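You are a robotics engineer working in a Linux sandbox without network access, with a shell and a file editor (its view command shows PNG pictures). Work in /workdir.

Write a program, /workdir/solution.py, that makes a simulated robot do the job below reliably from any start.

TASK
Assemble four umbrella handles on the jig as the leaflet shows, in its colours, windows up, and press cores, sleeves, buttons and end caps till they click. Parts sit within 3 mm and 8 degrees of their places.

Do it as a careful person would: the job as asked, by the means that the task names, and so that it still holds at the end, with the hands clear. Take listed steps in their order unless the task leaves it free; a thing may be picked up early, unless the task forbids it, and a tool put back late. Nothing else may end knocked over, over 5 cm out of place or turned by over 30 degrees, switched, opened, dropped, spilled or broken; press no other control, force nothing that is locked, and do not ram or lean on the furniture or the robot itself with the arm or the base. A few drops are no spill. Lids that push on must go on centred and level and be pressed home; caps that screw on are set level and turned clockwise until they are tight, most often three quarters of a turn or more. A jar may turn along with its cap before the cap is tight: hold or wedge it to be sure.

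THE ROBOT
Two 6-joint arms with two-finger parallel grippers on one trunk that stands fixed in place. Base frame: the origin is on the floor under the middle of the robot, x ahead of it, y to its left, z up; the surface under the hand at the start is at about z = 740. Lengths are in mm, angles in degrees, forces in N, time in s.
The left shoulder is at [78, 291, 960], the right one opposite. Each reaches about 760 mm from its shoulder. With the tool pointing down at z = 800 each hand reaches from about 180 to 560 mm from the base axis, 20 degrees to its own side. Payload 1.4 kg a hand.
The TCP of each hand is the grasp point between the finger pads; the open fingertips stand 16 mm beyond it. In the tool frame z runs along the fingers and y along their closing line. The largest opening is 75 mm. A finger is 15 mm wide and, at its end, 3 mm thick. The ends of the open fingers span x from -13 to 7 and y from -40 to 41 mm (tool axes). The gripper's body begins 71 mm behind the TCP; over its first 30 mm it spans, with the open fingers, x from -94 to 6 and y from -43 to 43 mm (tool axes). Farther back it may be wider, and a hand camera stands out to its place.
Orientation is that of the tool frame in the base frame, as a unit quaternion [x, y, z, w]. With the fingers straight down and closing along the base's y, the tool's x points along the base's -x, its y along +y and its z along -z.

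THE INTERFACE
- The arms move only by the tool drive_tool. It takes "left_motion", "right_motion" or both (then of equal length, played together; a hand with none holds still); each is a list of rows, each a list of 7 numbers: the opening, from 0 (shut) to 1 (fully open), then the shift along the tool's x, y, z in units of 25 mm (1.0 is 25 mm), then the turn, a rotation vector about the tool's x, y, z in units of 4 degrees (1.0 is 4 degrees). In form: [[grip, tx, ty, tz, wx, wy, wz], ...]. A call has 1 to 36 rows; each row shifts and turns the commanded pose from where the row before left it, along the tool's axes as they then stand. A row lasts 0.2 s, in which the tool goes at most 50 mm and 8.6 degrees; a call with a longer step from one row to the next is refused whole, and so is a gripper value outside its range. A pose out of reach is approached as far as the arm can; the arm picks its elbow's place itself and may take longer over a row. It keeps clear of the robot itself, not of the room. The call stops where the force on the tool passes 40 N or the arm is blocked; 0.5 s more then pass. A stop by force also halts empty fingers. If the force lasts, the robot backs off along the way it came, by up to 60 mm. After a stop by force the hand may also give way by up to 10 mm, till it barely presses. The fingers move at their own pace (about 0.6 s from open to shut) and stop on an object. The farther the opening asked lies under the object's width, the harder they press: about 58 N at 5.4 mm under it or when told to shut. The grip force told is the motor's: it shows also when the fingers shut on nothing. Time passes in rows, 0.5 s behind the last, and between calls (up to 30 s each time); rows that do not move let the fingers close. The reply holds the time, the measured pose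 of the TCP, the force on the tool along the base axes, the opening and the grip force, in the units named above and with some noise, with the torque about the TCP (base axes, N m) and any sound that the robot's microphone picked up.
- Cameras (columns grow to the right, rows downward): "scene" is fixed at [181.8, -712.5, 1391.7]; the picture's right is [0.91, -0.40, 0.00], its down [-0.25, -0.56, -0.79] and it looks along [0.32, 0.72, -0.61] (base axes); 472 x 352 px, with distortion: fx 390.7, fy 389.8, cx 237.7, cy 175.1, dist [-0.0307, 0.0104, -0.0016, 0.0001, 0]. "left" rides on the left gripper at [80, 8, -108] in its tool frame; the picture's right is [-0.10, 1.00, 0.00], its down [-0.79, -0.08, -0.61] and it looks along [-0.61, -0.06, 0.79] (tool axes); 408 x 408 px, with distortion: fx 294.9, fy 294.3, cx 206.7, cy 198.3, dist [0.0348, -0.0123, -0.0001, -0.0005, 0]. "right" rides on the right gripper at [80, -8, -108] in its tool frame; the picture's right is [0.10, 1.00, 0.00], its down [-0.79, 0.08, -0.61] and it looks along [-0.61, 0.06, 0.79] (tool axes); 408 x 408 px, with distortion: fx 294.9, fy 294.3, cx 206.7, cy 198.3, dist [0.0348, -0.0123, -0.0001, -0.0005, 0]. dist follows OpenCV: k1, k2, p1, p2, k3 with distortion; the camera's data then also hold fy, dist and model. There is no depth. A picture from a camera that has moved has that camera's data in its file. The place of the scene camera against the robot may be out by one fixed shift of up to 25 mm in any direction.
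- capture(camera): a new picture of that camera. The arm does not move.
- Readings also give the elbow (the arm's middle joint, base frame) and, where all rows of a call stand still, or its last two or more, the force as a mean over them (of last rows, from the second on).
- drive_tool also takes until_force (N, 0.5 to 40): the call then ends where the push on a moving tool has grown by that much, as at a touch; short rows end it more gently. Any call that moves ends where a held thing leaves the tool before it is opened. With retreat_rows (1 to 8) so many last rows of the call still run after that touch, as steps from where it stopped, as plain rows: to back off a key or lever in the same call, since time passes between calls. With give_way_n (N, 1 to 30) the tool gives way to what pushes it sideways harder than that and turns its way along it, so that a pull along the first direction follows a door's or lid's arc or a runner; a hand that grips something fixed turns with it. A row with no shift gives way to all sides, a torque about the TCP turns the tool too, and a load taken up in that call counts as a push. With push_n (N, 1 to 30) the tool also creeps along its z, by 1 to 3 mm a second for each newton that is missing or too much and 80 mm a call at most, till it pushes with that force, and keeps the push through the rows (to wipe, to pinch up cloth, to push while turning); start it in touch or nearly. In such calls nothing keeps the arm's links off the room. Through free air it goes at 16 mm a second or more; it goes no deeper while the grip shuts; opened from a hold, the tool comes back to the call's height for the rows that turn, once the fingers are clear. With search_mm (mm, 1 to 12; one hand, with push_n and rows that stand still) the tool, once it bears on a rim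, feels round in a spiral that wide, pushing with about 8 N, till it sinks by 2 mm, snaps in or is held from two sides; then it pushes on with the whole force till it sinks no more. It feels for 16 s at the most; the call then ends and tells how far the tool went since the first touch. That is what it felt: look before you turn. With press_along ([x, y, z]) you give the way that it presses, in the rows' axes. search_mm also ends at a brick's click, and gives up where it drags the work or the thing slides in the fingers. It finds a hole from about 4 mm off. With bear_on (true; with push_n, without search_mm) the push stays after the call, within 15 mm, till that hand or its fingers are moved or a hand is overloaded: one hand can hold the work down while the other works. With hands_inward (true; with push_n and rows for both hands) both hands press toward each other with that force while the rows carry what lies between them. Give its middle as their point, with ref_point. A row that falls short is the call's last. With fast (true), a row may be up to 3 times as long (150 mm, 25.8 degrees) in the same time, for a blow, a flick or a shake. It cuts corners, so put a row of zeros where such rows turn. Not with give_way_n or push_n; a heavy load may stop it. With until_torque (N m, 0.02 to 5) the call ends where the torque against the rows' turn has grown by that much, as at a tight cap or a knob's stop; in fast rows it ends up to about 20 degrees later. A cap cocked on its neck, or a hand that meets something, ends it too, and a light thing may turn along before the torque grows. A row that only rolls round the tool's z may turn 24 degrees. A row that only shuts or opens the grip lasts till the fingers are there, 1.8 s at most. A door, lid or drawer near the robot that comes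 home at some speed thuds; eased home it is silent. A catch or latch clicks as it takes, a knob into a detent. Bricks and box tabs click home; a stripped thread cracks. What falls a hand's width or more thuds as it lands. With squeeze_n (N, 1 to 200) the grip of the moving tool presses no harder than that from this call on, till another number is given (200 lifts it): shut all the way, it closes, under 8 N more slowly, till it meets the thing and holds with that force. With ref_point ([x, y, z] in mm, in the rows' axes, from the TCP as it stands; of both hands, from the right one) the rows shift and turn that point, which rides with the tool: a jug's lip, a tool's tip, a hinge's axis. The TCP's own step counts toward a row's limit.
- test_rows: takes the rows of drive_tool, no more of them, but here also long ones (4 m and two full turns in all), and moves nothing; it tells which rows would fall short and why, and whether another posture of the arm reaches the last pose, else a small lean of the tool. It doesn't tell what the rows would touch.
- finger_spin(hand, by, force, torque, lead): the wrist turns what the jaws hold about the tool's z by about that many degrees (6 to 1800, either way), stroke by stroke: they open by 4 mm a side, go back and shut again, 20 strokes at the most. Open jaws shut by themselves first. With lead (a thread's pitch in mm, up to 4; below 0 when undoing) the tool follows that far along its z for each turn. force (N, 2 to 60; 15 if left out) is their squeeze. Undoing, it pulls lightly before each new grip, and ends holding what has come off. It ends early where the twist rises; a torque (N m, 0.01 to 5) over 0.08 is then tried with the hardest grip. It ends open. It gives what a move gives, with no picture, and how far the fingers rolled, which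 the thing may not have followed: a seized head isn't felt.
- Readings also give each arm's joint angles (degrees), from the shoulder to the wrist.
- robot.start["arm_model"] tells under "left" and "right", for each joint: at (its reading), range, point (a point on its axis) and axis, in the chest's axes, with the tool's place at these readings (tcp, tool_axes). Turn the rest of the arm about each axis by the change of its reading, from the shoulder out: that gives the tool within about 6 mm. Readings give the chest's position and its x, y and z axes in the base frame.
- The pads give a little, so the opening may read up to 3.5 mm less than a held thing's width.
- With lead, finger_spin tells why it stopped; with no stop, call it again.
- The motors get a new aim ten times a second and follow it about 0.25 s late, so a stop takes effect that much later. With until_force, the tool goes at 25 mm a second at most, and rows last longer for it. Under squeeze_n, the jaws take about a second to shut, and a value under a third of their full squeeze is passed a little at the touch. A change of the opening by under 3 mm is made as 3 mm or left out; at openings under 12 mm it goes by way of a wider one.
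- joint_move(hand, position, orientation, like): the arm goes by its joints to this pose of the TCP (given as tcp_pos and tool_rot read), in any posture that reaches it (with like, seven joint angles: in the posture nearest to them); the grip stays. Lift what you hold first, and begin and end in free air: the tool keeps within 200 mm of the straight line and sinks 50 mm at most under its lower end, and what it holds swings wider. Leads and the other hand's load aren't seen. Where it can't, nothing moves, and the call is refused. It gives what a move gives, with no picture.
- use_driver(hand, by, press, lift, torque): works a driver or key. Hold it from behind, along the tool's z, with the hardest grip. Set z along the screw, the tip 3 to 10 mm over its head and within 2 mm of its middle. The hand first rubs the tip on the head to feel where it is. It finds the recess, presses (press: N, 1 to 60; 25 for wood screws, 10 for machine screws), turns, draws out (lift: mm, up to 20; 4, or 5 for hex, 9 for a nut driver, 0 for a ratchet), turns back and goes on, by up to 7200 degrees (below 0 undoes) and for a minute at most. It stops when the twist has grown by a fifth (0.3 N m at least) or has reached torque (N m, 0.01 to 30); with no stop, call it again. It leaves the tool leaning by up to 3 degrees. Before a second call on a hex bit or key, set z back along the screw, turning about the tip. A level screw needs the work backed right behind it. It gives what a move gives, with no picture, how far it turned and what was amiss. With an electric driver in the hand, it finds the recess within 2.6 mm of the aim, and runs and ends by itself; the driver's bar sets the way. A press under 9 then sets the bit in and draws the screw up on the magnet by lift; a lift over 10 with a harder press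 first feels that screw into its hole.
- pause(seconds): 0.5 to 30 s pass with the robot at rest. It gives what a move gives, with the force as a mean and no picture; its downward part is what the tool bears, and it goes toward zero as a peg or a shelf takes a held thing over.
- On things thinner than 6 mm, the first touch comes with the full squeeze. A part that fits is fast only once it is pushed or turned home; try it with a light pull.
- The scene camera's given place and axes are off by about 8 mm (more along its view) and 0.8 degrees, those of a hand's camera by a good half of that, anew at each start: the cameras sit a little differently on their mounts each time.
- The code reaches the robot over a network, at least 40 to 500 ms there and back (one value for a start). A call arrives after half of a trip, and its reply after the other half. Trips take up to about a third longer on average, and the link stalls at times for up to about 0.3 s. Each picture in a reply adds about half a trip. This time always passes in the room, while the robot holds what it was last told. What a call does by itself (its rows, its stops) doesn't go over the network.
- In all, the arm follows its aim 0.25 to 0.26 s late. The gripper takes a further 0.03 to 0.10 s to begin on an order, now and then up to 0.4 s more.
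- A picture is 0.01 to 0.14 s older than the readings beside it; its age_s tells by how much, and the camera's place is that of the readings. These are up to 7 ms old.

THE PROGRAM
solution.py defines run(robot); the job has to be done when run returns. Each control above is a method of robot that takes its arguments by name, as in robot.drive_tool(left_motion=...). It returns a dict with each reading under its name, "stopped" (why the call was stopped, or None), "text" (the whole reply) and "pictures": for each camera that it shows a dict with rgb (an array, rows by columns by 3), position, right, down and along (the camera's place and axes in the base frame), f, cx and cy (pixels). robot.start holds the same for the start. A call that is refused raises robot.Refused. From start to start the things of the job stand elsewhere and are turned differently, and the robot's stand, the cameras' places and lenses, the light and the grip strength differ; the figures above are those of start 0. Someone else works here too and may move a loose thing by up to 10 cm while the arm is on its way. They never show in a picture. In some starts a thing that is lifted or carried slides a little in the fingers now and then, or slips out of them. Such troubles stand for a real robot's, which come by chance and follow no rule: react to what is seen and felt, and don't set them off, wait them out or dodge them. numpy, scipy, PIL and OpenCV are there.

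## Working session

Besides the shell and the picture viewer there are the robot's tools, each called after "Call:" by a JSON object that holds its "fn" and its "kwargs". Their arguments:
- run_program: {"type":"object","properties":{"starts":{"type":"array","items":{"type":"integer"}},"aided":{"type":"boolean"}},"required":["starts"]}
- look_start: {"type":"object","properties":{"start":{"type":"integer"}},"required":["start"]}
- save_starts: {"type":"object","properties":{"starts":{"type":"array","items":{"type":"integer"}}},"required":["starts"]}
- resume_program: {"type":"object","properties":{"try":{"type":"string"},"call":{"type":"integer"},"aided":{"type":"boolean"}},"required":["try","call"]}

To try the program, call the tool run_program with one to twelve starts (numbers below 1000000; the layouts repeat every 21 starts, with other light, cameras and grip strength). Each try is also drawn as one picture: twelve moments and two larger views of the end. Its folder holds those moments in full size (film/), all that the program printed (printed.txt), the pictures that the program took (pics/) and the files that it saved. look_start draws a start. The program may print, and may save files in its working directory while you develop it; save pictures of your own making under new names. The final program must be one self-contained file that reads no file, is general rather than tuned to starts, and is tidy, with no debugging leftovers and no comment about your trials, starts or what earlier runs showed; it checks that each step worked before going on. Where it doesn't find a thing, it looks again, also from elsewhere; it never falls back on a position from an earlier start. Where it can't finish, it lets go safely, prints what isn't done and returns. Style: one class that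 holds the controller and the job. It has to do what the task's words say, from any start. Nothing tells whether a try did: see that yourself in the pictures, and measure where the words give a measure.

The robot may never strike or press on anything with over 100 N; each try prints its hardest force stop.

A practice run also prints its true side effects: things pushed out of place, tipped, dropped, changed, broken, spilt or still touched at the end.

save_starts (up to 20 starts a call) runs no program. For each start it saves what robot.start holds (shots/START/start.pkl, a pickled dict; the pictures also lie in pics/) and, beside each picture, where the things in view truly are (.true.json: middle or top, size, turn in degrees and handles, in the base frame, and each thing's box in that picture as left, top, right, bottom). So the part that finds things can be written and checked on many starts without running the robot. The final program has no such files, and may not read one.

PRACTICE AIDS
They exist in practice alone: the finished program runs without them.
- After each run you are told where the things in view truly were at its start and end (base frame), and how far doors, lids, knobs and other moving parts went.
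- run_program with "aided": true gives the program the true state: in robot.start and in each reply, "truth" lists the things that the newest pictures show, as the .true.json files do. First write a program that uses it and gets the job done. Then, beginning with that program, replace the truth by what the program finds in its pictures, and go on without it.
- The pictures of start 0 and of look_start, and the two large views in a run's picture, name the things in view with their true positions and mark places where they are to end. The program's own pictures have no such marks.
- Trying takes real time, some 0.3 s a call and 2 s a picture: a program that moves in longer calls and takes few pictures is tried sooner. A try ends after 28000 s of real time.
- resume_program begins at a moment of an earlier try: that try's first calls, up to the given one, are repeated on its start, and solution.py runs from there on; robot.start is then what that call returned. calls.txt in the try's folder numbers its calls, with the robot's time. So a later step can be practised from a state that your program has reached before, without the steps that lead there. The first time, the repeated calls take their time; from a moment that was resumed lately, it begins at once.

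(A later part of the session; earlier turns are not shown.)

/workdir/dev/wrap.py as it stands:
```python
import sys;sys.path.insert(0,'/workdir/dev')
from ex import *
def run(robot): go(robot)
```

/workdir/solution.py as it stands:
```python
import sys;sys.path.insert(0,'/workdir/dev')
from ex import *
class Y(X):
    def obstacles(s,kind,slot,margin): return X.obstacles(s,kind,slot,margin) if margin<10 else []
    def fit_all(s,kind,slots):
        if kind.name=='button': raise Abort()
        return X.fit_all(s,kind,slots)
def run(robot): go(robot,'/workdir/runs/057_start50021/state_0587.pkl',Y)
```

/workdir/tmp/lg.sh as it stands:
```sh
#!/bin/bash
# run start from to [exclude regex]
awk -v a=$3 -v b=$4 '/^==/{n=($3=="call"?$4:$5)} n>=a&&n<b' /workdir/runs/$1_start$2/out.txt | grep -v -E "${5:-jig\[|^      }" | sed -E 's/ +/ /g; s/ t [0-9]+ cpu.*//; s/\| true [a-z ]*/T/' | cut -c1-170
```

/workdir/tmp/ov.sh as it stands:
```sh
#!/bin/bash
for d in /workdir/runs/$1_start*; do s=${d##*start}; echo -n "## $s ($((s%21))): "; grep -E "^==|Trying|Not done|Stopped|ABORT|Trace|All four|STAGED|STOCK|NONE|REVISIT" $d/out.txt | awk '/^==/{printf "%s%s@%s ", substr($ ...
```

```bash
cd /workdir && bash tmp/lg.sh 064 50021 1 1900 'settle|slide|nudge|jig\[|locate|grip\[' | head -70
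```

```text
== sleeve 0 call 587
 inspect[587+5] teal sleeve (280 186 770) yaw 1 tilt 1 s1.08 -> (282 185 770) yaw 1 tilt 1 s1.01 T(281 185 770) yaw -179.0 tilt 90
 stage? teal sleeve (282 185 770) yaw 1 tilt 1 s1.01 direct None
 pick[592] left cost 0.6 w 39.3 open 53.3 [-7.6 0. 7. 0. -0. 0. ] tool [0. 1. 1.]
 STAGED teal sleeve (359 466 761) yaw 75 tilt 0 s1.01 call 609
== sleeve 0 call 609
 inspect[609+4] black sleeve (280 246 769) yaw 4 tilt 1 s0.96 -> (280 247 770) yaw 1 tilt 2 s0.88 T(281 247 771) yaw 162.0 tilt 90
 pick[613] left cost 0.6 w 39.3 open 53.3 [-7.6 0. 7. 0. -0. 0. ] tool [1. 1. 1.]
 mount[624]
 entered[640] [0. 0.75]
 [653] REPLY heard: snap
 press[654] True of 20.7 [ 2.25 -0.71 0.16]
 MOUNTED sleeve 0 clicks 5
== sleeve 1 call 657
 inspect[657+4] blue sleeve (279 369 770) yaw 0 tilt 1 s1.05 -> (280 371 770) yaw 1 tilt 4 s1.04 T(279 371 771) yaw 162.0 tilt 90
 pick[661] left cost 0.7 w 39.3 open 53.3 [-7.6 0. 7. 0. -0. 0. ] tool [-4. 1. 1.]
 mount[671]
 entered[682] [0. 0.75]
 [694] REPLY heard: snap
 press[695] True of 22.1 [ 4.06 0.42 -0.06]
 MOUNTED sleeve 1 clicks 6
== sleeve 2 call 698
 inspect[698+4] pink sleeve (279 310 770) yaw 1 tilt 1 s1.05 -> (280 309 770) yaw 1 tilt 1 s1.00 T(280 309 771) yaw -123.0 tilt 90
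 pick[702] left cost 0.6 w 39.3 open 53.3 [-7.6 0. 7. 0. -0. 0. ] tool [-1. 0. 1.]
 mount[715]
 entered[729] [0. 0.75]
 [740] REPLY heard: snap
 press[741] True of 24.2 [ 1.98 -0.03 -0.41]
 MOUNTED sleeve 2 clicks 7
== sleeve 3 call 744
 inspect[744+4] teal sleeve (359 466 761) yaw 75 tilt 0 s1.01 -> (357 465 759) yaw 76 tilt 2 s1.04 T(357 466 761) yaw 165.0 tilt 90
 pick[748] left cost 0.0 w 39.3 open 53.3 [ -8.9 0. 6.1 0. -12. 0. ] tool [ 7. -12. 75.]
 mount[759]
 entered[773] [0. 0.75]
 [789] REPLY heard: snap
 press[790] True of 27.2 [ 1.44 0.42 -0.05]
 MOUNTED sleeve 3 clicks 8
ABORT
drag left [ 0.08 -0.09 -0.05 -0.05 0.05 -0.07 0.02 -0.18 -0.05 0.08 -0.07 0.07]
drag right [ 0.03 0.04 -0.01 0.08 -0.02 -0.03 0.02 0.05 0.17 0.18 -0. 0.15]
```

```bash
cd /workdir && cp dev/wrap.py solution.py && rm -rf src_ctx16a && cp -r src src_ctx16a
```

```text
(no output)
```

Call:
{"fn": "run_program", "kwargs": {"starts": [631,633,638,639,640,641,643,648,650,637,636,645], "aided": true}}

```text
start 631: the program ran to its end; ended at 1843 s after 1288 calls; force stops 0; side effects: none; picture: runs/065_start631/film.png
truly, at the start (base frame, mm): beige catch middle [588.0, -144.0, 753.0], turned 40.0 degrees; beige catch middle [533.0, -87.0, 753.0], turned 83.0 degrees; beige catch middle [398.0, -38.0, 753.0], turned -128.0 degrees; beige catch middle [402.0, 122.0, 753.0], turned -38.0 degrees; sprung core middle [360.0, -104.0, 767.0], turned -179.0 degrees; sprung core middle [361.0, -166.0, 767.0], turned -179.0 degrees; sprung core middle [362.0, -228.0, 767.0], turned -179.0 degrees; sprung core middle [363.0, -290.0, 767.0], turned -179.0 degrees; black grip sleeve middle [365.0, 267.0, 770.0], turned -178.0 degrees; blue grip sleeve middle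 [361.0, 391.0, 770.0], turned -178.0 degrees; pink grip sleeve middle [363.0, 329.0, 770.0], turned -178.0 degrees; teal grip sleeve middle [367.0, 205.0, 770.0], turned -178.0 degrees; red button middle [581.0, 18.0, 744.0], turned 13.0 degrees; white button middle [296.0, -248.0, 744.0], turned 32.0 degrees; black button middle [571.0, 228.0, 744.0], turned -100.0 degrees; yellow button middle [571.0, -297.0, 744.0], turned 143.0 degrees
truly, at the end (base frame, mm): black grip sleeve middle [468.0, 240.0, 782.0], turned 99.0 degrees; blue grip sleeve middle [468.0, 160.0, 782.0], turned -166.0 degrees; pink grip sleeve middle [468.0, 80.0, 782.0], turned 130.0 degrees; teal grip sleeve middle [468.0, 0.0, 782.0], turned -117.0 degrees; red button middle [494.0, 240.0, 803.0], turned 0.0 degrees; white button middle [494.0, 161.0, 803.0], turned 0.0 degrees; black button middle [493.0, 79.0, 803.0], turned -180.0 degrees; yellow button middle [494.0, 0.0, 803.0], turned 179.0 degrees; end cap middle [425.0, 240.0, 782.0], turned -90.0 degrees; end cap middle [425.0, 80.0, 782.0], turned -96.0 degrees; end cap middle [425.0, 160.0, 782.0], turned -90.0 degrees; end cap middle [425.0, 0.0, 782.0], turned 95.0 degrees; sleeve holder middle [366.0, 298.0, 747.0], turned -88.0 degrees; core holder middle [362.0, -197.0, 750.0], turned -89.0 degrees; ring holder middle [470.0, -190.0, 751.0], turned -90.0 degrees; cap holder middle [523.0, 405.0, 749.0], turned -95.0 degrees

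start 633: the program ran to its end; ended at 1730 s after 1099 calls; force stops 0; side effects: none; picture: runs/065_start633/film.png
truly, at the start (base frame, mm): beige catch middle [382.0, -437.0, 753.0], turned -85.0 degrees; beige catch middle [486.0, -165.0, 753.0], turned 92.0 degrees; beige catch middle [287.0, -27.0, 753.0], turned 81.0 degrees; beige catch middle [378.0, -124.0, 753.0], turned 81.0 degrees; sprung core middle [309.0, -106.0, 767.0], turned 175.0 degrees; sprung core middle [303.0, -168.0, 767.0], turned 175.0 degrees; sprung core middle [297.0, -230.0, 767.0], turned 175.0 degrees; sprung core middle [291.0, -291.0, 767.0], turned 175.0 degrees; black grip sleeve middle [277.0, 247.0, 770.0], turned -178.0 degrees; blue grip sleeve middle [273.0, 371.0, 770.0], turned -178.0 degrees; pink grip sleeve middle [275.0, 309.0, 770.0], turned -178.0 degrees; teal grip sleeve middle [279.0, 185.0, 770.0], turned -178.0 degrees; red button middle [440.0, -94.0, 752.0], turned -6.0 degrees; white button middle [525.0, -135.0, 744.0], turned 97.0 degrees; black button middle [211.0, -330.0, 744.0], turned 62.0 degrees; yellow button middle [511.0, -423.0, 744.0], turned 164.0 degrees
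truly, at the end (base frame, mm): black grip sleeve middle [418.0, 140.0, 782.0], turned 94.0 degrees; blue grip sleeve middle [418.0, 60.0, 782.0], turned 111.0 degrees; pink grip sleeve middle [418.0, -20.0, 782.0], turned 95.0 degrees; teal grip sleeve middle [418.0, -100.0, 782.0], turned -100.0 degrees; red button middle [445.0, 140.0, 803.0], turned 180.0 degrees; white button middle [445.0, 59.0, 803.0], turned 0.0 degrees; black button middle [445.0, -20.0, 803.0], turned 0.0 degrees; yellow button middle [445.0, -100.0, 803.0], turned 180.0 degrees; end cap middle [375.0, -20.0, 782.0], turned 100.0 degrees; end cap middle [375.0, 140.0, 782.0], turned 94.0 degrees; end cap middle [375.0, 60.0, 782.0], turned 178.0 degrees; end cap middle [375.0, -100.0, 782.0], turned -95.0 degrees; core holder middle [301.0, -199.0, 750.0], turned -95.0 degrees; ring holder middle [420.0, -290.0, 751.0], turned -90.0 degrees; sleeve holder middle [278.0, 278.0, 747.0], turned -88.0 degrees; cap holder middle [536.0, 262.0, 749.0], turned -85.0 degrees

start 638: the program ran to its end; ended at 3787 s after 2203 calls; force stops 0; side effects: none; picture: runs/065_start638/film.png
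truly, at the start (base frame, mm): beige catch middle [479.0, -80.0, 761.0], turned -69.0 degrees; beige catch middle [528.0, -258.0, 746.0], turned 30.0 degrees; beige catch middle [583.0, -8.0, 753.0], turned -94.0 degrees; beige catch middle [563.0, -411.0, 753.0], turned 110.0 degrees; sprung core middle [366.0, -205.0, 767.0], turned 162.0 degrees; sprung core middle [347.0, -264.0, 767.0], turned 162.0 degrees; sprung core middle [327.0, -323.0, 767.0], turned 162.0 degrees; sprung core middle [307.0, -381.0, 767.0], turned 162.0 degrees; black grip sleeve middle [347.0, 264.0, 770.0], turned 176.0 degrees; blue grip sleeve middle [355.0, 388.0, 770.0], turned 176.0 degrees; pink grip sleeve middle [351.0, 326.0, 770.0], turned 176.0 degrees; teal grip sleeve middle [343.0, 202.0, 770.0], turned 176.0 degrees; red button middle [528.0, -183.0, 744.0], turned 174.0 degrees; white button middle [428.0, -149.0, 744.0], turned 84.0 degrees; black button middle [577.0, -270.0, 744.0], turned 131.0 degrees; yellow button middle [421.0, -452.0, 744.0], turned -40.0 degrees
truly, at the end (base frame, mm): beige catch middle [495.0, 141.0, 796.0], turned -1.0 degrees; sprung core middle [483.0, 140.0, 782.0], turned 90.0 degrees; black grip sleeve middle [315.0, -69.0, 761.0], turned 15.0 degrees; blue grip sleeve middle [468.0, 60.0, 782.0], turned 139.0 degrees; pink grip sleeve middle [468.0, -20.0, 782.0], turned 140.0 degrees; teal grip sleeve middle [468.0, -100.0, 782.0], turned -133.0 degrees; red button middle [528.0, -183.0, 744.0], turned 174.0 degrees; white button middle [494.0, 60.0, 803.0], turned 0.0 degrees; black button middle [494.0, -21.0, 803.0], turned 180.0 degrees; yellow button middle [495.0, -100.0, 803.0], turned 0.0 degrees; end cap middle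 [425.0, 60.0, 782.0], turned 100.0 degrees; end cap middle [425.0, -20.0, 782.0], turned -135.0 degrees; end cap middle [425.0, -100.0, 782.0], turned 109.0 degrees; sleeve holder middle [351.0, 295.0, 747.0], turned -94.0 degrees; core holder middle [338.0, -293.0, 750.0], turned -108.0 degrees; cap holder middle [566.0, 275.0, 749.0], turned -87.0 degrees

start 639: the program ran to its end; ended at 3382 s after 2300 calls; force stops 0; side effects: hj button2 is still touched; picture: runs/065_start639/film.png
truly, at the start (base frame, mm): beige catch middle [601.0, -188.0, 753.0], turned -85.0 degrees; beige catch middle [339.0, 101.0, 753.0], turned -40.0 degrees; beige catch middle [271.0, 140.0, 753.0], turned -96.0 degrees; beige catch middle [480.0, -258.0, 751.0], turned 93.0 degrees; sprung core middle [260.0, -118.0, 767.0], turned -176.0 degrees; sprung core middle [264.0, -180.0, 767.0], turned -176.0 degrees; sprung core middle [269.0, -242.0, 767.0], turned -176.0 degrees; sprung core middle [273.0, -304.0, 767.0], turned -176.0 degrees; black grip sleeve middle [309.0, 277.0, 770.0], turned -176.0 degrees; blue grip sleeve middle [301.0, 401.0, 770.0], turned -176.0 degrees; pink grip sleeve middle [305.0, 339.0, 770.0], turned -176.0 degrees; teal grip sleeve middle [313.0, 215.0, 770.0], turned -176.0 degrees; red button middle [468.0, -412.0, 744.0], turned -46.0 degrees; white button middle [354.0, -323.0, 748.0], turned 31.0 degrees; black button middle [278.0, -412.0, 744.0], turned 3.0 degrees; yellow button middle [401.0, -402.0, 744.0], turned 170.0 degrees
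truly, at the end (base frame, mm): beige catch middle [443.0, -50.0, 786.0], turned 180.0 degrees; beige catch middle [444.0, 30.0, 785.0], turned 0.0 degrees; beige catch middle [480.0, -258.0, 751.0], turned 93.0 degrees; sprung core middle [433.0, 110.0, 782.0], turned -90.0 degrees; sprung core middle [433.0, -50.0, 782.0], turned -92.0 degrees; pink grip sleeve middle [418.0, 30.0, 782.0], turned 118.0 degrees; teal grip sleeve middle [418.0, -50.0, 782.0], turned -130.0 degrees; white button middle [354.0, -323.0, 748.0], turned 31.0 degrees; black button middle [444.0, 30.0, 804.0], turned -179.0 degrees; yellow button middle [401.0, -402.0, 744.0], turned 170.0 degrees; end cap middle [459.0, 367.0, 770.0], turned -159.0 degrees; end cap middle [485.0, 488.0, 770.0], turned -159.0 degrees; end cap middle [472.0, 428.0, 770.0], turned -159.0 degrees; end cap middle [446.0, 307.0, 770.0], turned -159.0 degrees; ring holder middle [411.0, -229.0, 751.0], turned -88.0 degrees; leaflet middle [718.0, 98.0, 873.0], turned -83.0 degrees

start 640: the program ran to its end; ended at 1864 s after 1213 calls; force stops 0; side effects: none; picture: runs/065_start640/film.png
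truly, at the start (base frame, mm): beige catch middle [274.0, -112.0, 753.0], turned -23.0 degrees; beige catch middle [359.0, 10.0, 753.0], turned -170.0 degrees; beige catch middle [269.0, -12.0, 753.0], turned -131.0 degrees; sprung core middle [359.0, -147.0, 767.0], turned -180.0 degrees; sprung core middle [359.0, -209.0, 767.0], turned 180.0 degrees; sprung core middle [359.0, -271.0, 767.0], turned -180.0 degrees; sprung core middle [359.0, -333.0, 767.0], turned -180.0 degrees; black grip sleeve middle [307.0, 282.0, 770.0], turned 179.0 degrees; pink grip sleeve middle [308.0, 344.0, 770.0], turned 179.0 degrees; teal grip sleeve middle [307.0, 220.0, 770.0], turned 179.0 degrees; red button middle [450.0, -393.0, 744.0], turned 118.0 degrees; white button middle [409.0, -175.0, 744.0], turned 31.0 degrees; black button middle [556.0, -207.0, 744.0], turned 166.0 degrees; yellow button middle [306.0, -226.0, 744.0], turned -19.0 degrees; end cap middle [492.0, 382.0, 770.0], turned -176.0 degrees; end cap middle [552.0, 490.0, 770.0], turned -176.0 degrees
truly, at the end (base frame, mm): black grip sleeve middle [468.0, 190.0, 782.0], turned 95.0 degrees; blue grip sleeve middle [468.0, 110.0, 782.0], turned -163.0 degrees; pink grip sleeve middle [468.0, 30.0, 782.0], turned -111.0 degrees; teal grip sleeve middle [468.0, -50.0, 782.0], turned 97.0 degrees; red button middle [495.0, 190.0, 803.0], turned 0.0 degrees; white button middle [495.0, 109.0, 803.0], turned 0.0 degrees; black button middle [494.0, 29.0, 803.0], turned 180.0 degrees; yellow button middle [495.0, -51.0, 803.0], turned -1.0 degrees; end cap middle [425.0, 30.0, 782.0], turned 152.0 degrees; end cap middle [425.0, 190.0, 782.0], turned 105.0 degrees; end cap middle [425.0, -50.0, 782.0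], turned 95.0 degrees; end cap middle [425.0, 110.0, 782.0], turned 102.0 degrees; sleeve holder middle [310.0, 313.0, 747.0], turned -91.0 degrees; core holder middle [360.0, -240.0, 750.0], turned -90.0 degrees; ring holder middle [470.0, -240.0, 751.0], turned -90.0 degrees; cap holder middle [507.0, 409.0, 749.0], turned -119.0 degrees

start 641: the program ran to its end; ended at 1817 s after 1230 calls; force stops 0; side effects: none; picture: runs/065_start641/film.png
truly, at the start (base frame, mm): beige catch middle [379.0, -39.0, 753.0], turned -162.0 degrees; beige catch middle [445.0, -53.0, 753.0], turned -90.0 degrees; beige catch middle [323.0, -248.0, 753.0], turned 164.0 degrees; beige catch middle [331.0, -26.0, 753.0], turned -180.0 degrees; sprung core middle [393.0, -134.0, 767.0], turned -175.0 degrees; sprung core middle [398.0, -196.0, 767.0], turned -175.0 degrees; sprung core middle [404.0, -258.0, 767.0], turned -175.0 degrees; sprung core middle [410.0, -319.0, 767.0], turned -175.0 degrees; black grip sleeve middle [365.0, 258.0, 770.0], turned 179.0 degrees; blue grip sleeve middle [366.0, 382.0, 770.0], turned 179.0 degrees; pink grip sleeve middle [365.0, 320.0, 770.0], turned 179.0 degrees; teal grip sleeve middle [364.0, 196.0, 770.0], turned 179.0 degrees; red button middle [573.0, -370.0, 744.0], turned 106.0 degrees; white button middle [633.0, -338.0, 744.0], turned -78.0 degrees; black button middle [330.0, 98.0, 744.0], turned -39.0 degrees; yellow button middle [485.0, -83.0, 744.0], turned 27.0 degrees
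truly, at the end (base frame, mm): black grip sleeve middle [518.0, 190.0, 782.0], turned 134.0 degrees; blue grip sleeve middle [518.0, 110.0, 782.0], turned 171.0 degrees; pink grip sleeve middle [518.0, 30.0, 782.0], turned -168.0 degrees; teal grip sleeve middle [518.0, -50.0, 782.0], turned 106.0 degrees; red button middle [545.0, 189.0, 803.0], turned 180.0 degrees; white button middle [544.0, 110.0, 803.0], turned 176.0 degrees; black button middle [543.0, 31.0, 803.0], turned 0.0 degrees; yellow button middle [543.0, -51.0, 803.0], turned 180.0 degrees; end cap middle [475.0, 30.0, 782.0], turned 94.0 degrees; end cap middle [475.0, 190.0, 782.0], turned -90.0 degrees; end cap middle [475.0, 110.0, 782.0], turned -122.0 degrees; end cap middle [475.0, -50.0, 782.0], turned -124.0 degrees; core holder middle [402.0, -227.0, 750.0], turned -85.0 degrees; sleeve holder middle [367.0, 289.0, 747.0], turned -91.0 degrees; ring holder middle [520.0, -240.0, 751.0], turned -90.0 degrees; cap holder middle [505.0, 404.0, 749.0], turned -96.0 degrees

start 643: the program ran to its end; ended at 1486 s after 1063 calls; force stops 0; side effects: none; picture: runs/065_start643/film.png
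truly, at the start (base frame, mm): beige catch middle [231.0, -44.0, 753.0], turned 32.0 degrees; beige catch middle [275.0, 136.0, 753.0], turned -75.0 degrees; beige catch middle [451.0, 58.0, 761.0], turned -86.0 degrees; beige catch middle [376.0, -72.0, 753.0], turned -36.0 degrees; sprung core middle [306.0, -176.0, 767.0], turned 178.0 degrees; sprung core middle [304.0, -238.0, 767.0], turned 178.0 degrees; sprung core middle [302.0, -300.0, 767.0], turned 178.0 degrees; sprung core middle [299.0, -362.0, 767.0], turned 178.0 degrees; black grip sleeve middle [258.0, 292.0, 770.0], turned 175.0 degrees; blue grip sleeve middle [268.0, 415.0, 770.0], turned 175.0 degrees; pink grip sleeve middle [263.0, 353.0, 770.0], turned 175.0 degrees; teal grip sleeve middle [253.0, 230.0, 770.0], turned 175.0 degrees; white button middle [281.0, -91.0, 744.0], turned -91.0 degrees; black button middle [516.0, -312.0, 744.0], turned -38.0 degrees; yellow button middle [446.0, 140.0, 752.0], turned -21.0 degrees; end cap middle [490.0, 335.0, 770.0], turned -120.0 degrees
truly, at the end (base frame, mm): black grip sleeve middle [418.0, 190.0, 782.0], turned -95.0 degrees; blue grip sleeve middle [418.0, 110.0, 782.0], turned 106.0 degrees; pink grip sleeve middle [418.0, 30.0, 782.0], turned -106.0 degrees; teal grip sleeve middle [418.0, -50.0, 782.0], turned 94.0 degrees; white button middle [445.0, 109.0, 803.0], turned 0.0 degrees; black button middle [445.0, 29.0, 803.0], turned -1.0 degrees; yellow button middle [445.0, -50.0, 803.0], turned 0.0 degrees; end cap middle [375.0, 110.0, 782.0], turned 95.0 degrees; end cap middle [375.0, 30.0, 782.0], turned -94.0 degrees; end cap middle [375.0, 190.0, 782.0], turned -90.0 degrees; end cap middle [375.0, -50.0, 782.0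], turned 128.0 degrees; core holder middle [304.0, -269.0, 750.0], turned -92.0 degrees; ring holder middle [420.0, -240.0, 751.0], turned -90.0 degrees; sleeve holder middle [263.0, 323.0, 747.0], turned -95.0 degrees; cap holder middle [476.0, 362.0, 749.0], turned -64.0 degrees; leaflet middle [699.0, 27.0, 873.0], turned -96.0 degrees

start 648: the program ran to its end; ended at 3311 s after 2300 calls; force stops 0; side effects: hj end1 is still touched; picture: runs/065_start648/film.png
truly, at the start (base frame, mm): beige catch middle [374.0, -1.0, 753.0], turned -146.0 degrees; beige catch middle [504.0, 10.0, 761.0], turned 133.0 degrees; beige catch middle [345.0, 62.0, 753.0], turned 130.0 degrees; beige catch middle [368.0, -427.0, 753.0], turned 106.0 degrees; sprung core middle [359.0, -147.0, 767.0], turned 180.0 degrees; sprung core middle [359.0, -209.0, 767.0], turned -180.0 degrees; sprung core middle [359.0, -271.0, 767.0], turned 180.0 degrees; sprung core middle [359.0, -333.0, 767.0], turned 180.0 degrees; black grip sleeve middle [316.0, 285.0, 770.0], turned 179.0 degrees; blue grip sleeve middle [318.0, 409.0, 770.0], turned 179.0 degrees; pink grip sleeve middle [317.0, 347.0, 770.0], turned 179.0 degrees; teal grip sleeve middle [315.0, 223.0, 770.0], turned 179.0 degrees; red button middle [292.0, -285.0, 744.0], turned 146.0 degrees; white button middle [572.0, -374.0, 744.0], turned -33.0 degrees; black button middle [459.0, -317.0, 754.0], turned -12.0 degrees; end cap middle [517.0, 370.0, 770.0], turned 179.0 degrees
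truly, at the end (base frame, mm): black grip sleeve middle [468.0, 190.0, 782.0], turned -92.0 degrees; blue grip sleeve middle [468.0, 110.0, 782.0], turned 106.0 degrees; pink grip sleeve middle [468.0, 30.0, 782.0], turned -94.0 degrees; red button middle [494.0, 191.0, 803.0], turned -1.0 degrees; black button middle [495.0, 15.0, 752.0], turned 131.0 degrees; end cap middle [517.0, 370.0, 770.0], turned 109.0 degrees; end cap middle [412.0, 186.0, 784.0], turned 131.0 degrees; end cap middle [551.0, 422.0, 770.0], turned 98.0 degrees; end cap middle [483.0, 319.0, 770.0], turned 105.0 degrees; sleeve holder middle [319.0, 318.0, 747.0], turned -91.0 degrees; cap holder middle [534.0, 396.0, 749.0], turned -124.0 degrees; core holder middle [360.0, -240.0, 750.0], turned -90.0 degrees; ring holder middle [471.0, -248.0, 751.0], turned -96.0 degrees; leaflet middle [735.0, -12.0, 873.0], turned -87.0 degrees

start 650: the program ran to its end; ended at 1625 s after 1148 calls; force stops 1, the hardest at 40 N; side effects: none; picture: runs/065_start650/film.png
truly, at the start (base frame, mm): beige catch middle [498.0, -201.0, 746.0], turned -151.0 degrees; beige catch middle [206.0, -164.0, 753.0], turned -126.0 degrees; beige catch middle [437.0, 109.0, 761.0], turned -59.0 degrees; beige catch middle [575.0, 3.0, 753.0], turned -50.0 degrees; sprung core middle [309.0, -147.0, 767.0], turned 180.0 degrees; sprung core middle [309.0, -209.0, 767.0], turned -180.0 degrees; sprung core middle [309.0, -271.0, 767.0], turned 180.0 degrees; sprung core middle [309.0, -333.0, 767.0], turned 180.0 degrees; black grip sleeve middle [281.0, 247.0, 770.0], turned -179.0 degrees; blue grip sleeve middle [279.0, 371.0, 770.0], turned -179.0 degrees; pink grip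 sleeve middle [280.0, 309.0, 770.0], turned -179.0 degrees; teal grip sleeve middle [281.0, 185.0, 770.0], turned -179.0 degrees; red button middle [297.0, -413.0, 744.0], turned 124.0 degrees; white button middle [273.0, 37.0, 744.0], turned 19.0 degrees; black button middle [299.0, -51.0, 744.0], turned 98.0 degrees; yellow button middle [251.0, -218.0, 744.0], turned -128.0 degrees
truly, at the end (base frame, mm): black grip sleeve middle [418.0, 190.0, 782.0], turned -142.0 degrees; blue grip sleeve middle [418.0, 110.0, 782.0], turned -123.0 degrees; pink grip sleeve middle [418.0, 30.0, 782.0], turned -160.0 degrees; teal grip sleeve middle [418.0, -50.0, 782.0], turned -119.0 degrees; red button middle [445.0, 189.0, 803.0], turned 0.0 degrees; white button middle [444.0, 110.0, 803.0], turned 0.0 degrees; black button middle [445.0, 31.0, 803.0], turned -180.0 degrees; yellow button middle [444.0, -51.0, 803.0], turned -180.0 degrees; end cap middle [375.0, 30.0, 782.0], turned 93.0 degrees; end cap middle [375.0, 110.0, 782.0], turned 99.0 degrees; end cap middle [375.0, 190.0, 782.0], turned -90.0 degrees; end cap middle [375.0, -50.0, 782.0], turned 125.0 degrees; sleeve holder middle [282.0, 278.0, 747.0], turned -89.0 degrees; core holder middle [308.0, -240.0, 750.0], turned -90.0 degrees; ring holder middle [454.0, -267.0, 751.0], turned -71.0 degrees; leaflet middle [720.0, 28.0, 873.0], turned -91.0 degrees

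start 637: the program ran to its end; ended at 1550 s after 1130 calls; force stops 0; side effects: none; picture: runs/065_start637/film.png
truly, at the start (base frame, mm): beige catch middle [387.0, -348.0, 753.0], turned 155.0 degrees; beige catch middle [302.0, 120.0, 753.0], turned 41.0 degrees; beige catch middle [293.0, 19.0, 753.0], turned -105.0 degrees; beige catch middle [357.0, 32.0, 753.0], turned 63.0 degrees; sprung core middle [270.0, -94.0, 767.0], turned -173.0 degrees; sprung core middle [277.0, -155.0, 767.0], turned -173.0 degrees; sprung core middle [284.0, -217.0, 767.0], turned -173.0 degrees; sprung core middle [291.0, -278.0, 767.0], turned -173.0 degrees; black grip sleeve middle [302.0, 446.0, 770.0], turned -168.0 degrees; blue grip sleeve middle [275.0, 567.0, 770.0], turned -168.0 degrees; pink grip sleeve middle [288.0, 506.0, 770.0], turned -168.0 degrees; teal grip sleeve middle [315.0, 385.0, 770.0], turned -168.0 degrees; red button middle [488.0, -181.0, 762.0], turned 140.0 degrees; white button middle [321.0, -100.0, 744.0], turned -33.0 degrees; black button middle [313.0, 201.0, 744.0], turned 4.0 degrees; yellow button middle [406.0, -320.0, 744.0], turned 167.0 degrees
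truly, at the end (base frame, mm): black grip sleeve middle [418.0, 240.0, 782.0], turned 120.0 degrees; blue grip sleeve middle [418.0, 160.0, 782.0], turned -116.0 degrees; pink grip sleeve middle [418.0, 80.0, 782.0], turned 148.0 degrees; teal grip sleeve middle [418.0, 0.0, 782.0], turned -96.0 degrees; red button middle [445.0, 241.0, 803.0], turned -179.0 degrees; white button middle [445.0, 160.0, 803.0], turned 0.0 degrees; black button middle [445.0, 80.0, 803.0], turned 0.0 degrees; yellow button middle [443.0, -1.0, 803.0], turned -180.0 degrees; end cap middle [375.0, 240.0, 782.0], turned -90.0 degrees; end cap middle [375.0, 160.0, 782.0], turned -107.0 degrees; end cap middle [375.0, 80.0, 782.0], turned -100.0 degrees; end cap middle [375.0, 0.0, 782.0], turned -97.0 degrees; core holder middle [281.0, -186.0, 750.0], turned -83.0 degrees; ring holder middle [469.0, -168.0, 751.0], turned -120.0 degrees; sleeve holder middle [297.0, 476.0, 747.0], turned -78.0 degrees; cap holder middle [490.0, 417.0, 749.0], turned -61.0 degrees

start 636: the program ran to its end; ended at 1976 s after 1165 calls; force stops 0; side effects: none; picture: runs/065_start636/film.png
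truly, at the start (base frame, mm): beige catch middle [285.0, -432.0, 753.0], turned 160.0 degrees; beige catch middle [614.0, -215.0, 753.0], turned 101.0 degrees; beige catch middle [350.0, 148.0, 753.0], turned 65.0 degrees; beige catch middle [242.0, -58.0, 753.0], turned 148.0 degrees; sprung core middle [320.0, -139.0, 767.0], turned -180.0 degrees; sprung core middle [320.0, -201.0, 767.0], turned -180.0 degrees; sprung core middle [320.0, -263.0, 767.0], turned -180.0 degrees; sprung core middle [320.0, -325.0, 767.0], turned -180.0 degrees; black grip sleeve middle [266.0, 342.0, 770.0], turned 174.0 degrees; blue grip sleeve middle [278.0, 465.0, 770.0], turned 174.0 degrees; teal grip sleeve middle [260.0, 280.0, 770.0], turned 174.0 degrees; white button middle [225.0, -133.0, 744.0], turned 170.0 degrees; black button middle [260.0, -10.0, 744.0], turned 13.0 degrees; yellow button middle [256.0, -351.0, 744.0], turned -152.0 degrees; end cap middle [429.0, 372.0, 770.0], turned -159.0 degrees; end cap middle [454.0, 493.0, 770.0], turned -159.0 degrees
truly, at the end (base frame, mm): black grip sleeve middle [418.0, 190.0, 782.0], turned -115.0 degrees; blue grip sleeve middle [418.0, 110.0, 782.0], turned 128.0 degrees; pink grip sleeve middle [418.0, 30.0, 782.0], turned 128.0 degrees; teal grip sleeve middle [418.0, -50.0, 782.0], turned 94.0 degrees; white button middle [444.0, 109.0, 803.0], turned 0.0 degrees; black button middle [444.0, 31.0, 803.0], turned 0.0 degrees; yellow button middle [445.0, -50.0, 803.0], turned 180.0 degrees; end cap middle [375.0, 190.0, 782.0], turned 104.0 degrees; end cap middle [375.0, -50.0, 782.0], turned -104.0 degrees; end cap middle [375.0, 30.0, 782.0], turned 94.0 degrees; end cap middle [375.0, 110.0, 782.0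], turned -129.0 degrees; core holder middle [321.0, -232.0, 750.0], turned -90.0 degrees; ring holder middle [420.0, -240.0, 751.0], turned -90.0 degrees; cap holder middle [436.0, 402.0, 749.0], turned -101.0 degrees; leaflet middle [671.0, 155.0, 873.0], turned -97.0 degrees

start 645: the program ran to its end; ended at 3721 s after 1972 calls; force stops 0; side effects: none; picture: runs/065_start645/film.png
truly, at the start (base frame, mm): beige catch middle [567.0, -405.0, 753.0], turned -138.0 degrees; beige catch middle [598.0, -330.0, 753.0], turned 87.0 degrees; beige catch middle [347.0, -22.0, 753.0], turned 2.0 degrees; beige catch middle [275.0, -276.0, 753.0], turned -132.0 degrees; sprung core middle [354.0, -113.0, 767.0], turned -178.0 degrees; sprung core middle [357.0, -175.0, 767.0], turned -178.0 degrees; sprung core middle [359.0, -237.0, 767.0], turned -178.0 degrees; sprung core middle [361.0, -299.0, 767.0], turned -178.0 degrees; black grip sleeve middle [332.0, 379.0, 770.0], turned 166.0 degrees; blue grip sleeve middle [362.0, 500.0, 770.0], turned 166.0 degrees; pink grip sleeve middle [347.0, 440.0, 770.0], turned 166.0 degrees; teal grip sleeve middle [317.0, 319.0, 770.0], turned 166.0 degrees; red button middle [537.0, -242.0, 744.0], turned 178.0 degrees; white button middle [511.0, 114.0, 752.0], turned 4.0 degrees; black button middle [511.0, 216.0, 752.0], turned 90.0 degrees; yellow button middle [577.0, -121.0, 744.0], turned 34.0 degrees
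truly, at the end (base frame, mm): beige catch middle [494.0, 161.0, 786.0], turned 0.0 degrees; black grip sleeve middle [468.0, 240.0, 782.0], turned 101.0 degrees; blue grip sleeve middle [468.0, 160.0, 782.0], turned 96.0 degrees; pink grip sleeve middle [468.0, 80.0, 782.0], turned 152.0 degrees; teal grip sleeve middle [468.0, 0.0, 782.0], turned 101.0 degrees; red button middle [495.0, 239.0, 803.0], turned -180.0 degrees; black button middle [495.0, 79.0, 803.0], turned 0.0 degrees; yellow button middle [494.0, 0.0, 803.0], turned -1.0 degrees; end cap middle [425.0, 80.0, 782.0], turned -109.0 degrees; end cap middle [547.0, 568.0, 770.0], turned 81.0 degrees; end cap middle [425.0, 0.0, 782.0], turned 103.0 degrees; end cap middle [425.0, 240.0, 782.0], turned 92.0 degrees; core holder middle [359.0, -206.0, 750.0], turned -88.0 degrees; sleeve holder middle [341.0, 409.0, 747.0], turned -104.0 degrees; ring holder middle [470.0, -190.0, 751.0], turned -90.0 degrees
```

```bash
cd /workdir; bash tmp/ov.sh 065
```

```text
## 631 (1): SURVEY cle@74 S S cor0@122 [core does not go home] cor0@219 cor1@294 cor2@337 cor3@377 cat0@421 cat1@494 cat2@530 cat3@571 sle2@608 sle3@651 sle1@702 sle0@746 but0@807 but1@887 S but1@909 but2@977 but3@1039 cap0@1103 cap1@1146 cap2@1194 cap3@1233 [arm met something on its w] [arm met something on its w] [arm met something on its w] [All four handles are assem] end@1288 
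## 633 (3): SURVEY cle@76 S S [fingers missed the button] cle@140 S cor0@162 cor1@196 cor2@238 cor3@277 cat0@314 cat1@351 cat2@387 cat3@419 sle1@448 sle2@488 sle3@535 sle0@585 but0@644 but1@709 but2@808 S but2@837 but3@902 cap0@954 cap1@994 cap2@1027 cap3@1062 [All four handles are assem] end@1099 
## 636 (6): SURVEY cor0@78 cor1@121 cor2@167 cor3@201 cat0@246 cat1@277 cat2@329 S cat2@353 [catch is not where it was ] cat2@364 S cat2@388 cat3@426 sle0@474 sle1@522 sle2@570 sle3@622 but0@684 S but0@705 but1@764 S but1@787 but2@848 S but2@868 but3@929 cap0@993 cap1@1034 cap2@1080 cap3@1122 [All four handles are assem] end@1165 
## 637 (7): SURVEY cle@79 S cor0@101 cor1@143 cor2@181 cor3@230 cat0@273 cat1@314 cat2@344 cat3@377 sle0@490 sle1@539 sle2@586 sle3@637 but0@688 S but0@710 but1@770 but2@830 but3@892 cap0@955 cap1@1000 cap2@1044 cap3@1085 [All four handles are assem] end@1130 
## 638 (8): SURVEY cle@82 S S cor0@127 cor1@173 cor2@214 cor3@250 cat0@293 cat1@354 cat2@395 cat3@439 S cat3@460 S cat3@482 sle1@542 sle2@591 sle3@635 sle0@693 [sleeve does not go home] sle0@798 [sleeve does not go home] sle0@912 [sleeve does not go home] sle0@1029 [sleeve sits askew in the f] sle0@1054 S sle0@1074 [Trying again: a pose is ou] sle0@1194 [sleeve does not go home] sle0@1303 [sleeve has rolled in the f] sle0@1368 [sleeve does not go home] sle0@1485 [sleeve has rolled in the f] sle0@1542 [sleeve does not go home] sle0@1661 [sleeve has rolled in the f] sle0@1755 S sle0@1781 [sleeve does not go home] but1@1908 but2@1968 but3@2031 cap1@2088 cap2@2122 cap3@2163 [Not done: sleeve of handle] end@2203 
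## 639 (9): SURVEY cor0@77 cor1@114 cor2@159 cor3@203 cat0@242 cat1@282 [catch does not go in] cat1@397 [catch does not go in] cat1@504 [catch does not go in] cat1@641 [catch does not go in] cat1@752 [catch does not go in] cat1@860 [catch does not go in] cat1@1012 [catch does not go in] cat1@1117 [catch does not go in] cat1@1233 [catch does not go in] cat1@1350 [catch does not go in] cat1@1465 [catch does not go in] cat1@1574 [catch does not go in] cat1@1696 [catch does not go in] cat1@1814 [catch does not go in] cat2@1930 cat3@1972 S cat3@1999 sle2@2028 sle3@2076 sle0@2119 but0@2156 S but0@2177 but2@2245 S but2@2268 [ABORT] 
## 640 (10): SURVEY cle@80 S cle@92 S cle@103 S cor0@129 cor1@174 cor2@221 cor3@261 cat0@301 cat1@349 cat2@388 S cat2@410 cat3@448 S cat3@471 sle1@506 sle2@551 sle3@598 sle0@643 but0@709 S but0@733 but1@794 S but1@815 [button is not where it was] but1@824 [fingers missed the button] but1@842 S but1@858 but2@924 but3@988 cap0@1045 cap1@1088 cap2@1128 cap3@1166 [All four handles are assem] end@1213 
## 641 (11): SURVEY cle@82 S cor0@105 cor1@146 S cor1@172 cor2@215 cor3@258 cat0@301 cat1@337 cat2@371 cat3@407 sle1@449 sle2@492 sle3@535 sle0@582 but0@624 S but0@651 but1@711 S but1@734 but2@802 but3@862 S but3@971 S but3@991 cap0@1059 cap1@1095 cap2@1135 cap3@1173 [arm met something on its w] [arm met something on its w] [arm met something on its w] [All four handles are assem] end@1230 
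## 643 (13): SURVEY cle@77 S S [fingers missed the button] cle@141 S cor0@162 cor1@204 cor2@244 cor3@282 cat0@319 cat1@360 cat2@388 cat3@422 sle1@458 sle2@501 sle3@550 sle0@604 but0@649 S but0@673 but1@730 but2@787 but3@848 cap0@907 cap1@951 cap2@985 cap3@1025 [All four handles are assem] end@1063 
## 645 (15): SURVEY NONE SURVEY cle@150 S NONE SURVEY NONE cle@252 S cor0@273 cor1@313 cor2@362 cor3@408 cat0@451 cat1@509 S cat1@531 cat2@579 cat3@616 S cat3@637 sle1@676 sle2@724 sle3@763 sle0@802 but0@840 S but0@863 but1@924 SURVEY NONE but1@990 SURVEY NONE but1@1054 SURVEY NONE but1@1117 SURVEY NONE but1@1181 SURVEY NONE but1@1244 SURVEY NONE but1@1309 SURVEY NONE but1@1374 SURVEY NONE but1@1438 SURVEY S but1@1507 NONE but1@1519 SURVEY NONE but1@1585 SURVEY NONE but1@1649 SURVEY S but1@1714 NONE but2@1727 but3@1788 cap0@1851 cap2@1889 cap3@1928 [Not done: button of handle] end@1972 
## 648 (18): SURVEY cle@80 S S cor0@131 cor1@171 cor2@213 cor3@258 cat0@304 cat1@341 cat2@399 cat3@436 sle1@476 sle2@529 sle3@579 [sleeve does not go home] sle3@718 sle0@767 but0@806 S but0@830 but1@890 but1@958 RE but1@972 NONE but1@985 SURVEY [button is not where it was] but1@1054 NONE but1@1066 SURVEY NONE but1@1131 SURVEY NONE but1@1196 SURVEY NONE but1@1262 SURVEY NONE but1@1327 SURVEY NONE but1@1392 SURVEY NONE but1@1460 SURVEY NONE but1@1525 SURVEY [fingers missed the button] but1@1598 NONE but2@1610 [fingers missed the button] but2@1631 [fingers do not get round t] but2@1649 [button is not where it was] but2@1657 but2@1725 RE but2@1735 NONE but2@1747 SURVEY NONE but2@1813 SURVEY NONE but2@1878 SURVEY but2@1931 SURVEY but2@1985 SURVEY but2@2038 SURVEY but2@2090 SURVEY NONE but2@2155 SURVEY but3@2208 cap0@2276 [ABORT] 
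## 650 (20): SURVEY cle@77 S S cor0@121 cor1@157 cor2@205 cor3@246 cat0@284 cat1@321 cat2@349 S cat2@374 S cat2@406 cat3@441 S cat3@463 sle1@508 sle2@552 sle3@603 sle0@650 but0@695 S but0@718 but1@785 but2@855 but3@921 cap0@986 cap1@1030 cap2@1071 cap3@1108 [All four handles are assem] end@1148 
```

```bash
cd /workdir; bash tmp/lg.sh 065 638 293 354 'jig\[|^      |settle' | tail -32; echo ......; bash tmp/lg.sh 065 638 693 799 'jig\[|^      |settle' | head -70
```

```text
== catch 0 call 293
 inspect[293+9] beige catch (495 440 753) yaw 0 tilt 0 s0.90 -> (496 440 753) yaw 1 tilt 0 s0.85 T(495 441 753) yaw 0.0 tilt 0
 pick[302] left cost 0.0 w 22.5 open 36.5 [ -0.8 0. 15.8 0. -10. 0. ] tool [ 0. -10. 1.]
 locate[304] catch True [ 0.62 -0.23 0.05 -0.91 -1.08 -0.76] T(495 441 753) yaw 0.0 tilt 0
 locate[306] catch True [-0.35 1.65 -0.22 0.79 -0.06 0.34] T(495 441 753) yaw 0.0 tilt 0
 locate[308] catch True [-0.3 0.77 -0.35 -0.35 -0.08 -0.32] T(495 441 753) yaw 0.0 tilt 0
 grip[314] gap 21.7 Q 0.69 [-0.16 0. -0.02 -0.04 1.12 0.17] 
 mount[314]
 grip[316] gap 21.7 Q 0.69 [-0.13 -0.01 -0.02 -0.01 1.37 0.25] 
 grip[318] gap 21.7 Q 0.60 [-0.41 -0.09 0.07 -0.07 0.84 0.15] 
 grip[320] gap 21.7 Q 0.62 [-0.5 -0.03 0.27 0.13 0.87 0.14] 
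 grip[323] gap 21.7 Q 0.64 [-0.82 -0.03 0.69 0.13 0.67 0.16] 
 slide 24.0 (-0.7 0.1) r[ 0.1 -0.3 0.1] -> 16.6 (0.3 -0.2) r[ 0.1 -0.6 0.5]
 entered[326] [0. 0.]
 slide 16.6 (0.3 -0.2) r[ 0.1 -0.6 0.5] -> 16.2 (0.3 -0.6) r[-0.4 -0.4 0.1]
 nudge (2.5, 1.5) 16.6 (0.1 -1.3) r[-0.4 -0.4 -0. ]
 slide 16.6 (0.1 -1.3) r[-0.4 -0.4 -0. ] -> 16.2 (-0.0 -0.3) r[-0.2 -0.2 -0.3]
 nudge (3.0, 3.0) 16.5 (0.7 -1.4) r[-0.3 -0.3 -0.3]
 slide 16.5 (0.7 -1.4) r[-0.3 -0.3 -0.3] -> 16.5 (0.8 -0.6) r[-0.3 -0.3 -0.1]
 nudge (3.5, 4.5) 16.4 (1.5 -0.1) r[-0.2 -0.4 0.1]
 slide 16.4 (1.5 -0.1) r[-0.2 -0.4 0.1] -> 16.3 (1.0 -1.9) r[-0.3 -0.4 -0.1]
 nudge (4.0, 6.0) 16.3 (1.4 -1.4) r[-0.5 -0.4 0.1]
 slide 16.3 (1.4 -1.4) r[-0.5 -0.4 0.1] -> 16.2 (0.4 -2.4) r[-0.4 -0.3 -0.1]
 nudge (4.5, 7.5) 16.2 (-0.0 -1.1) r[-0.4 -0.1 0. ]
 poke [0.27 0.23 0.73] T(494 141 796) yaw 0.0 tilt 33 at [494.57 140.39 809.92]
 poke [-0.14 0.26 0.8 ] T(494 141 796) yaw 0.0 tilt 33 at [494.54 140.39 810.02]
 catch check[354] T(494 141 796) yaw 0.0 tilt 33
 MOUNTED catch 0 clicks 4
......
== sleeve 0 call 693
 inspect[693+4] black sleeve (347 260 769) yaw -6 tilt 1 s0.89 -> (348 264 769) yaw -4 tilt 0 s0.96 T(347 264 770) yaw 178.0 tilt 90
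 pick[697] left cost 0.0 w 39.3 open 53.3 [ -8.9 0. 6.1 0. -12. 0. ] tool [ -0. -12. -4.]
 locate[699] sleeve True [-0.13 -0.36 0.23 0.4 0.76 0.09] T(347 264 770) yaw 178.0 tilt 90
 locate[701] sleeve True [-0.41 0.24 0.22 -0.16 0.18 -0.08] T(347 264 770) yaw 178.0 tilt 90
 locate[703] sleeve True [-0.34 0.79 0.12 -0.2 0.09 -0.03] T(347 264 770) yaw 178.0 tilt 90
 grip[708] gap 38.4 Q 0.62 [ 0.29 -0.02 0.68 -0.08 -0.49 0.1 ] 
 mount[708]
 grip[710] gap 38.4 Q 0.60 [ 0.17 -0.03 1.05 -0.16 -0.58 0.06] 
 grip[713] gap 38.4 Q 0.59 [ 0.14 0.04 1.02 0.22 -0.57 -0.07] 
 grip[715] gap 38.4 Q 0.59 [ 0.06 -0. 1.15 0.05 -0.48 -0.07] 
 grip[718] gap 38.4 Q 0.62 [ 0.03 0.02 1.19 0.15 -0.62 -0.08] 
 slide 33.0 (0.4 0.7) r[ 0. -0.1 -0. ] -> 25.8 (0.7 0.7) r[-0. -0.2 0.1]
 entered[719] [0. 0.75]
 slide 25.8 (0.7 0.7) r[-0. -0.2 0.1] -> 20.7 (0.3 1.7) r[-0.1 0.5 -0.2]
 slide 20.7 (0.3 1.7) r[-0.1 0.5 -0.2] -> 19.3 (0.8 0.3) r[ 0.5 1.7 -0.5]
 nudge (2.5, 1.5) 18.8 (1.0 0.2) r[ 0.5 1.6 -0.4]
 slide 18.8 (1.0 0.2) r[ 0.5 1.6 -0.4] -> 18.8 (1.3 0.7) r[0.5 1.8 0. ]
 nudge (2.5, 1.5) 18.7 (1.0 1.3) r[0.4 1.7 0.1]
 slide 18.7 (1.0 1.3) r[0.4 1.7 0.1] -> 21.5 (-0.5 1.4) r[-0. 0.3 0.1]
 slide 21.5 (-0.5 1.4) r[-0. 0.3 0.1] -> 19.1 (0.9 0.7) r[ 0.5 1.7 -0.3]
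 nudge (3.0, 3.0) 18.9 (0.5 0.7) r[ 0.3 1.9 -0.2]
 slide 18.9 (0.5 0.7) r[ 0.3 1.9 -0.2] -> 21.7 (-0.4 1.7) r[-0.2 0.5 0.2]
 slide 21.7 (-0.4 1.7) r[-0.2 0.5 0.2] -> 18.9 (0.9 1.1) r[ 0.4 1.7 -0.2]
 nudge (3.5, 4.5) 19.1 (0.9 -0.4) r[0.3 1.9 0.1]
 slide 19.1 (0.9 -0.4) r[0.3 1.9 0.1] -> 21.4 (-0.5 1.6) r[-0.3 0.5 0.2]
 slide 21.4 (-0.5 1.6) r[-0.3 0.5 0.2] -> 20.2 (0.1 1.6) r[ 0.4 1.9 -0.2]
 nudge (4.0, 6.0) 19.0 (0.6 -0.1) r[0.3 1.9 0.3]
 slide 19.0 (0.6 -0.1) r[0.3 1.9 0.3] -> 21.4 (-0.6 1.7) r[-0.2 0.3 0.3]
 slide 21.4 (-0.6 1.7) r[-0.2 0.3 0.3] -> 20.1 (0.5 1.3) r[ 0.5 1.9 -0.1]
 nudge (4.5, 7.5) 19.2 (0.6 -0.4) r[0.5 1.9 0.3]
 slide 19.2 (0.6 -0.4) r[0.5 1.9 0.3] -> 21.5 (-1.1 1.9) r[-0.1 0.4 -0. ]
 grip[739] gap 38.4 Q 0.64 [ 0.18 0.01 1.03 0.22 -0.81 -0.01] 
 grip[743] gap 38.4 Q 0.62 [ 0.06 0. 1.16 0.09 -0.49 -0.11] 
 slide 30.8 (0.2 0.4) r[-0.5 -0.3 -0.3] -> 25.7 (0.8 1.2) r[-0.5 -0.2 -0. ]
 entered[748] [0. 0.75]
 slide 25.7 (0.8 1.2) r[-0.5 -0.2 -0. ] -> 20.4 (0.5 1.6) r[ 0.2 0.3 -0.3]
 slide 20.4 (0.5 1.6) r[ 0.2 0.3 -0.3] -> 18.9 (1.2 1.0) r[ 0.4 1.3 -0.2]
 nudge (2.5, 1.5) 18.9 (1.4 1.0) r[ 0.5 1.5 -0.2]
 slide 18.9 (1.4 1.0) r[ 0.5 1.5 -0.2] -> 21.2 (0.2 1.3) r[0. 0.4 0.1]
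 slide 21.2 (0.2 1.3) r[0. 0.4 0.1] -> 19.0 (1.3 0.9) r[ 0.6 1.8 -0.5]
 nudge (3.0, 3.0) 18.9 (0.8 -0.3) r[ 0.5 1.8 -0.4]
 slide 18.9 (0.8 -0.3) r[ 0.5 1.8 -0.4] -> 21.5 (0.1 1.6) r[-0. 0.5 0. ]
 slide 21.5 (0.1 1.6) r[-0. 0.5 0. ] -> 20.0 (1.5 1.0) r[ 0.6 1.8 -0.4]
 nudge (3.5, 4.5) 18.9 (1.0 -0.2) r[ 0.5 1.7 -0.1]
 slide 18.9 (1.0 -0.2) r[ 0.5 1.7 -0.1] -> 22.2 (0.3 1.6) r[-0.1 0.2 0.2]
 slide 22.2 (0.3 1.6) r[-0.1 0.2 0.2] -> 19.7 (0.9 0.9) r[ 0.7 1.9 -0. ]
 nudge (4.0, 6.0) 18.5 (1.1 0.0) r[0.6 1.9 0.4]
 slide 18.5 (1.1 0.0) r[0.6 1.9 0.4] -> 21.8 (-0.1 1.8) r[0.2 0.4 0. ]
 slide 21.8 (-0.1 1.8) r[0.2 0.4 0. ] -> 19.9 (1.0 1.3) r[ 0.3 2.1 -0.3]
 nudge (4.5, 7.5) 18.6 (0.9 0.6) r[0.2 2.2 0.2]
 slide 18.6 (0.9 0.6) r[0.2 2.2 0.2] -> 21.9 (-0.2 2.0) r[0. 0.5 0.3]
 grip[766] gap 38.4 Q 0.63 [ 0.11 -0.03 1.1 0.22 -0.68 -0.04] 
 grip[769] gap 38.4 Q 0.64 [ 0.15 0.03 1.04 0.4 -0.7 0.06] 
 slide 32.4 (0.3 0.4) r[ 0.2 -0.4 0. ] -> 25.4 (0.5 0.0) r[ 0.1 -0.2 -0.1]
 entered[770] [0. 0.75]
 slide 25.4 (0.5 0.0) r[ 0.1 -0.2 -0.1] -> 26.0 (0.8 -0.2) r[ 0.2 1.9 -0.1]
 nudge (2.5, 1.5) 26.1 (1.0 -0.1) r[0.3 1.9 0.1]
 slide 26.1 (1.0 -0.1) r[0.3 1.9 0.1] -> 29.1 (0.6 2.1) r[0.1 0.5 0.1]
 slide 29.1 (0.6 2.1) r[0.1 0.5 0.1] -> 21.2 (1.1 1.3) r[ 0.3 0.8 -0. ]
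 slide 21.2 (1.1 1.3) r[ 0.3 0.8 -0. ] -> 20.0 (1.1 1.3) r[ 0.6 1.4 -0.3]
 nudge (3.0, 3.0) 18.8 (0.9 0.6) r[ 0.6 1.2 -0.3]
 slide 18.8 (0.9 0.6) r[ 0.6 1.2 -0.3] -> 18.7 (0.5 0.9) r[ 0.3 1.7 -0.2]
 nudge (3.0, 3.0) 18.5 (0.7 0.2) r[ 0.2 1.8 -0.1]
 slide 18.5 (0.7 0.2) r[ 0.2 1.8 -0.1] -> 21.2 (-0.3 1.7) r[-0.1 0.6 0.2]
 slide 21.2 (-0.3 1.7) r[-0.1 0.6 0.2] -> 19.8 (1.1 1.2) r[ 0.6 1.8 -0.4]
 nudge (3.5, 4.5) 18.7 (0.8 0.3) r[ 0.5 1.7 -0.1]
 slide 18.7 (0.8 0.3) r[ 0.5 1.7 -0.1] -> 21.7 (-0.3 1.5) r[ 0.1 0.6 -0. ]
 slide 21.7 (-0.3 1.5) r[ 0.1 0.6 -0. ] -> 20.0 (0.8 1.1) r[ 0.8 2. -0.2]
 nudge (4.0, 6.0) 18.7 (1.4 -0.6) r[0.8 1.9 0.2]
```

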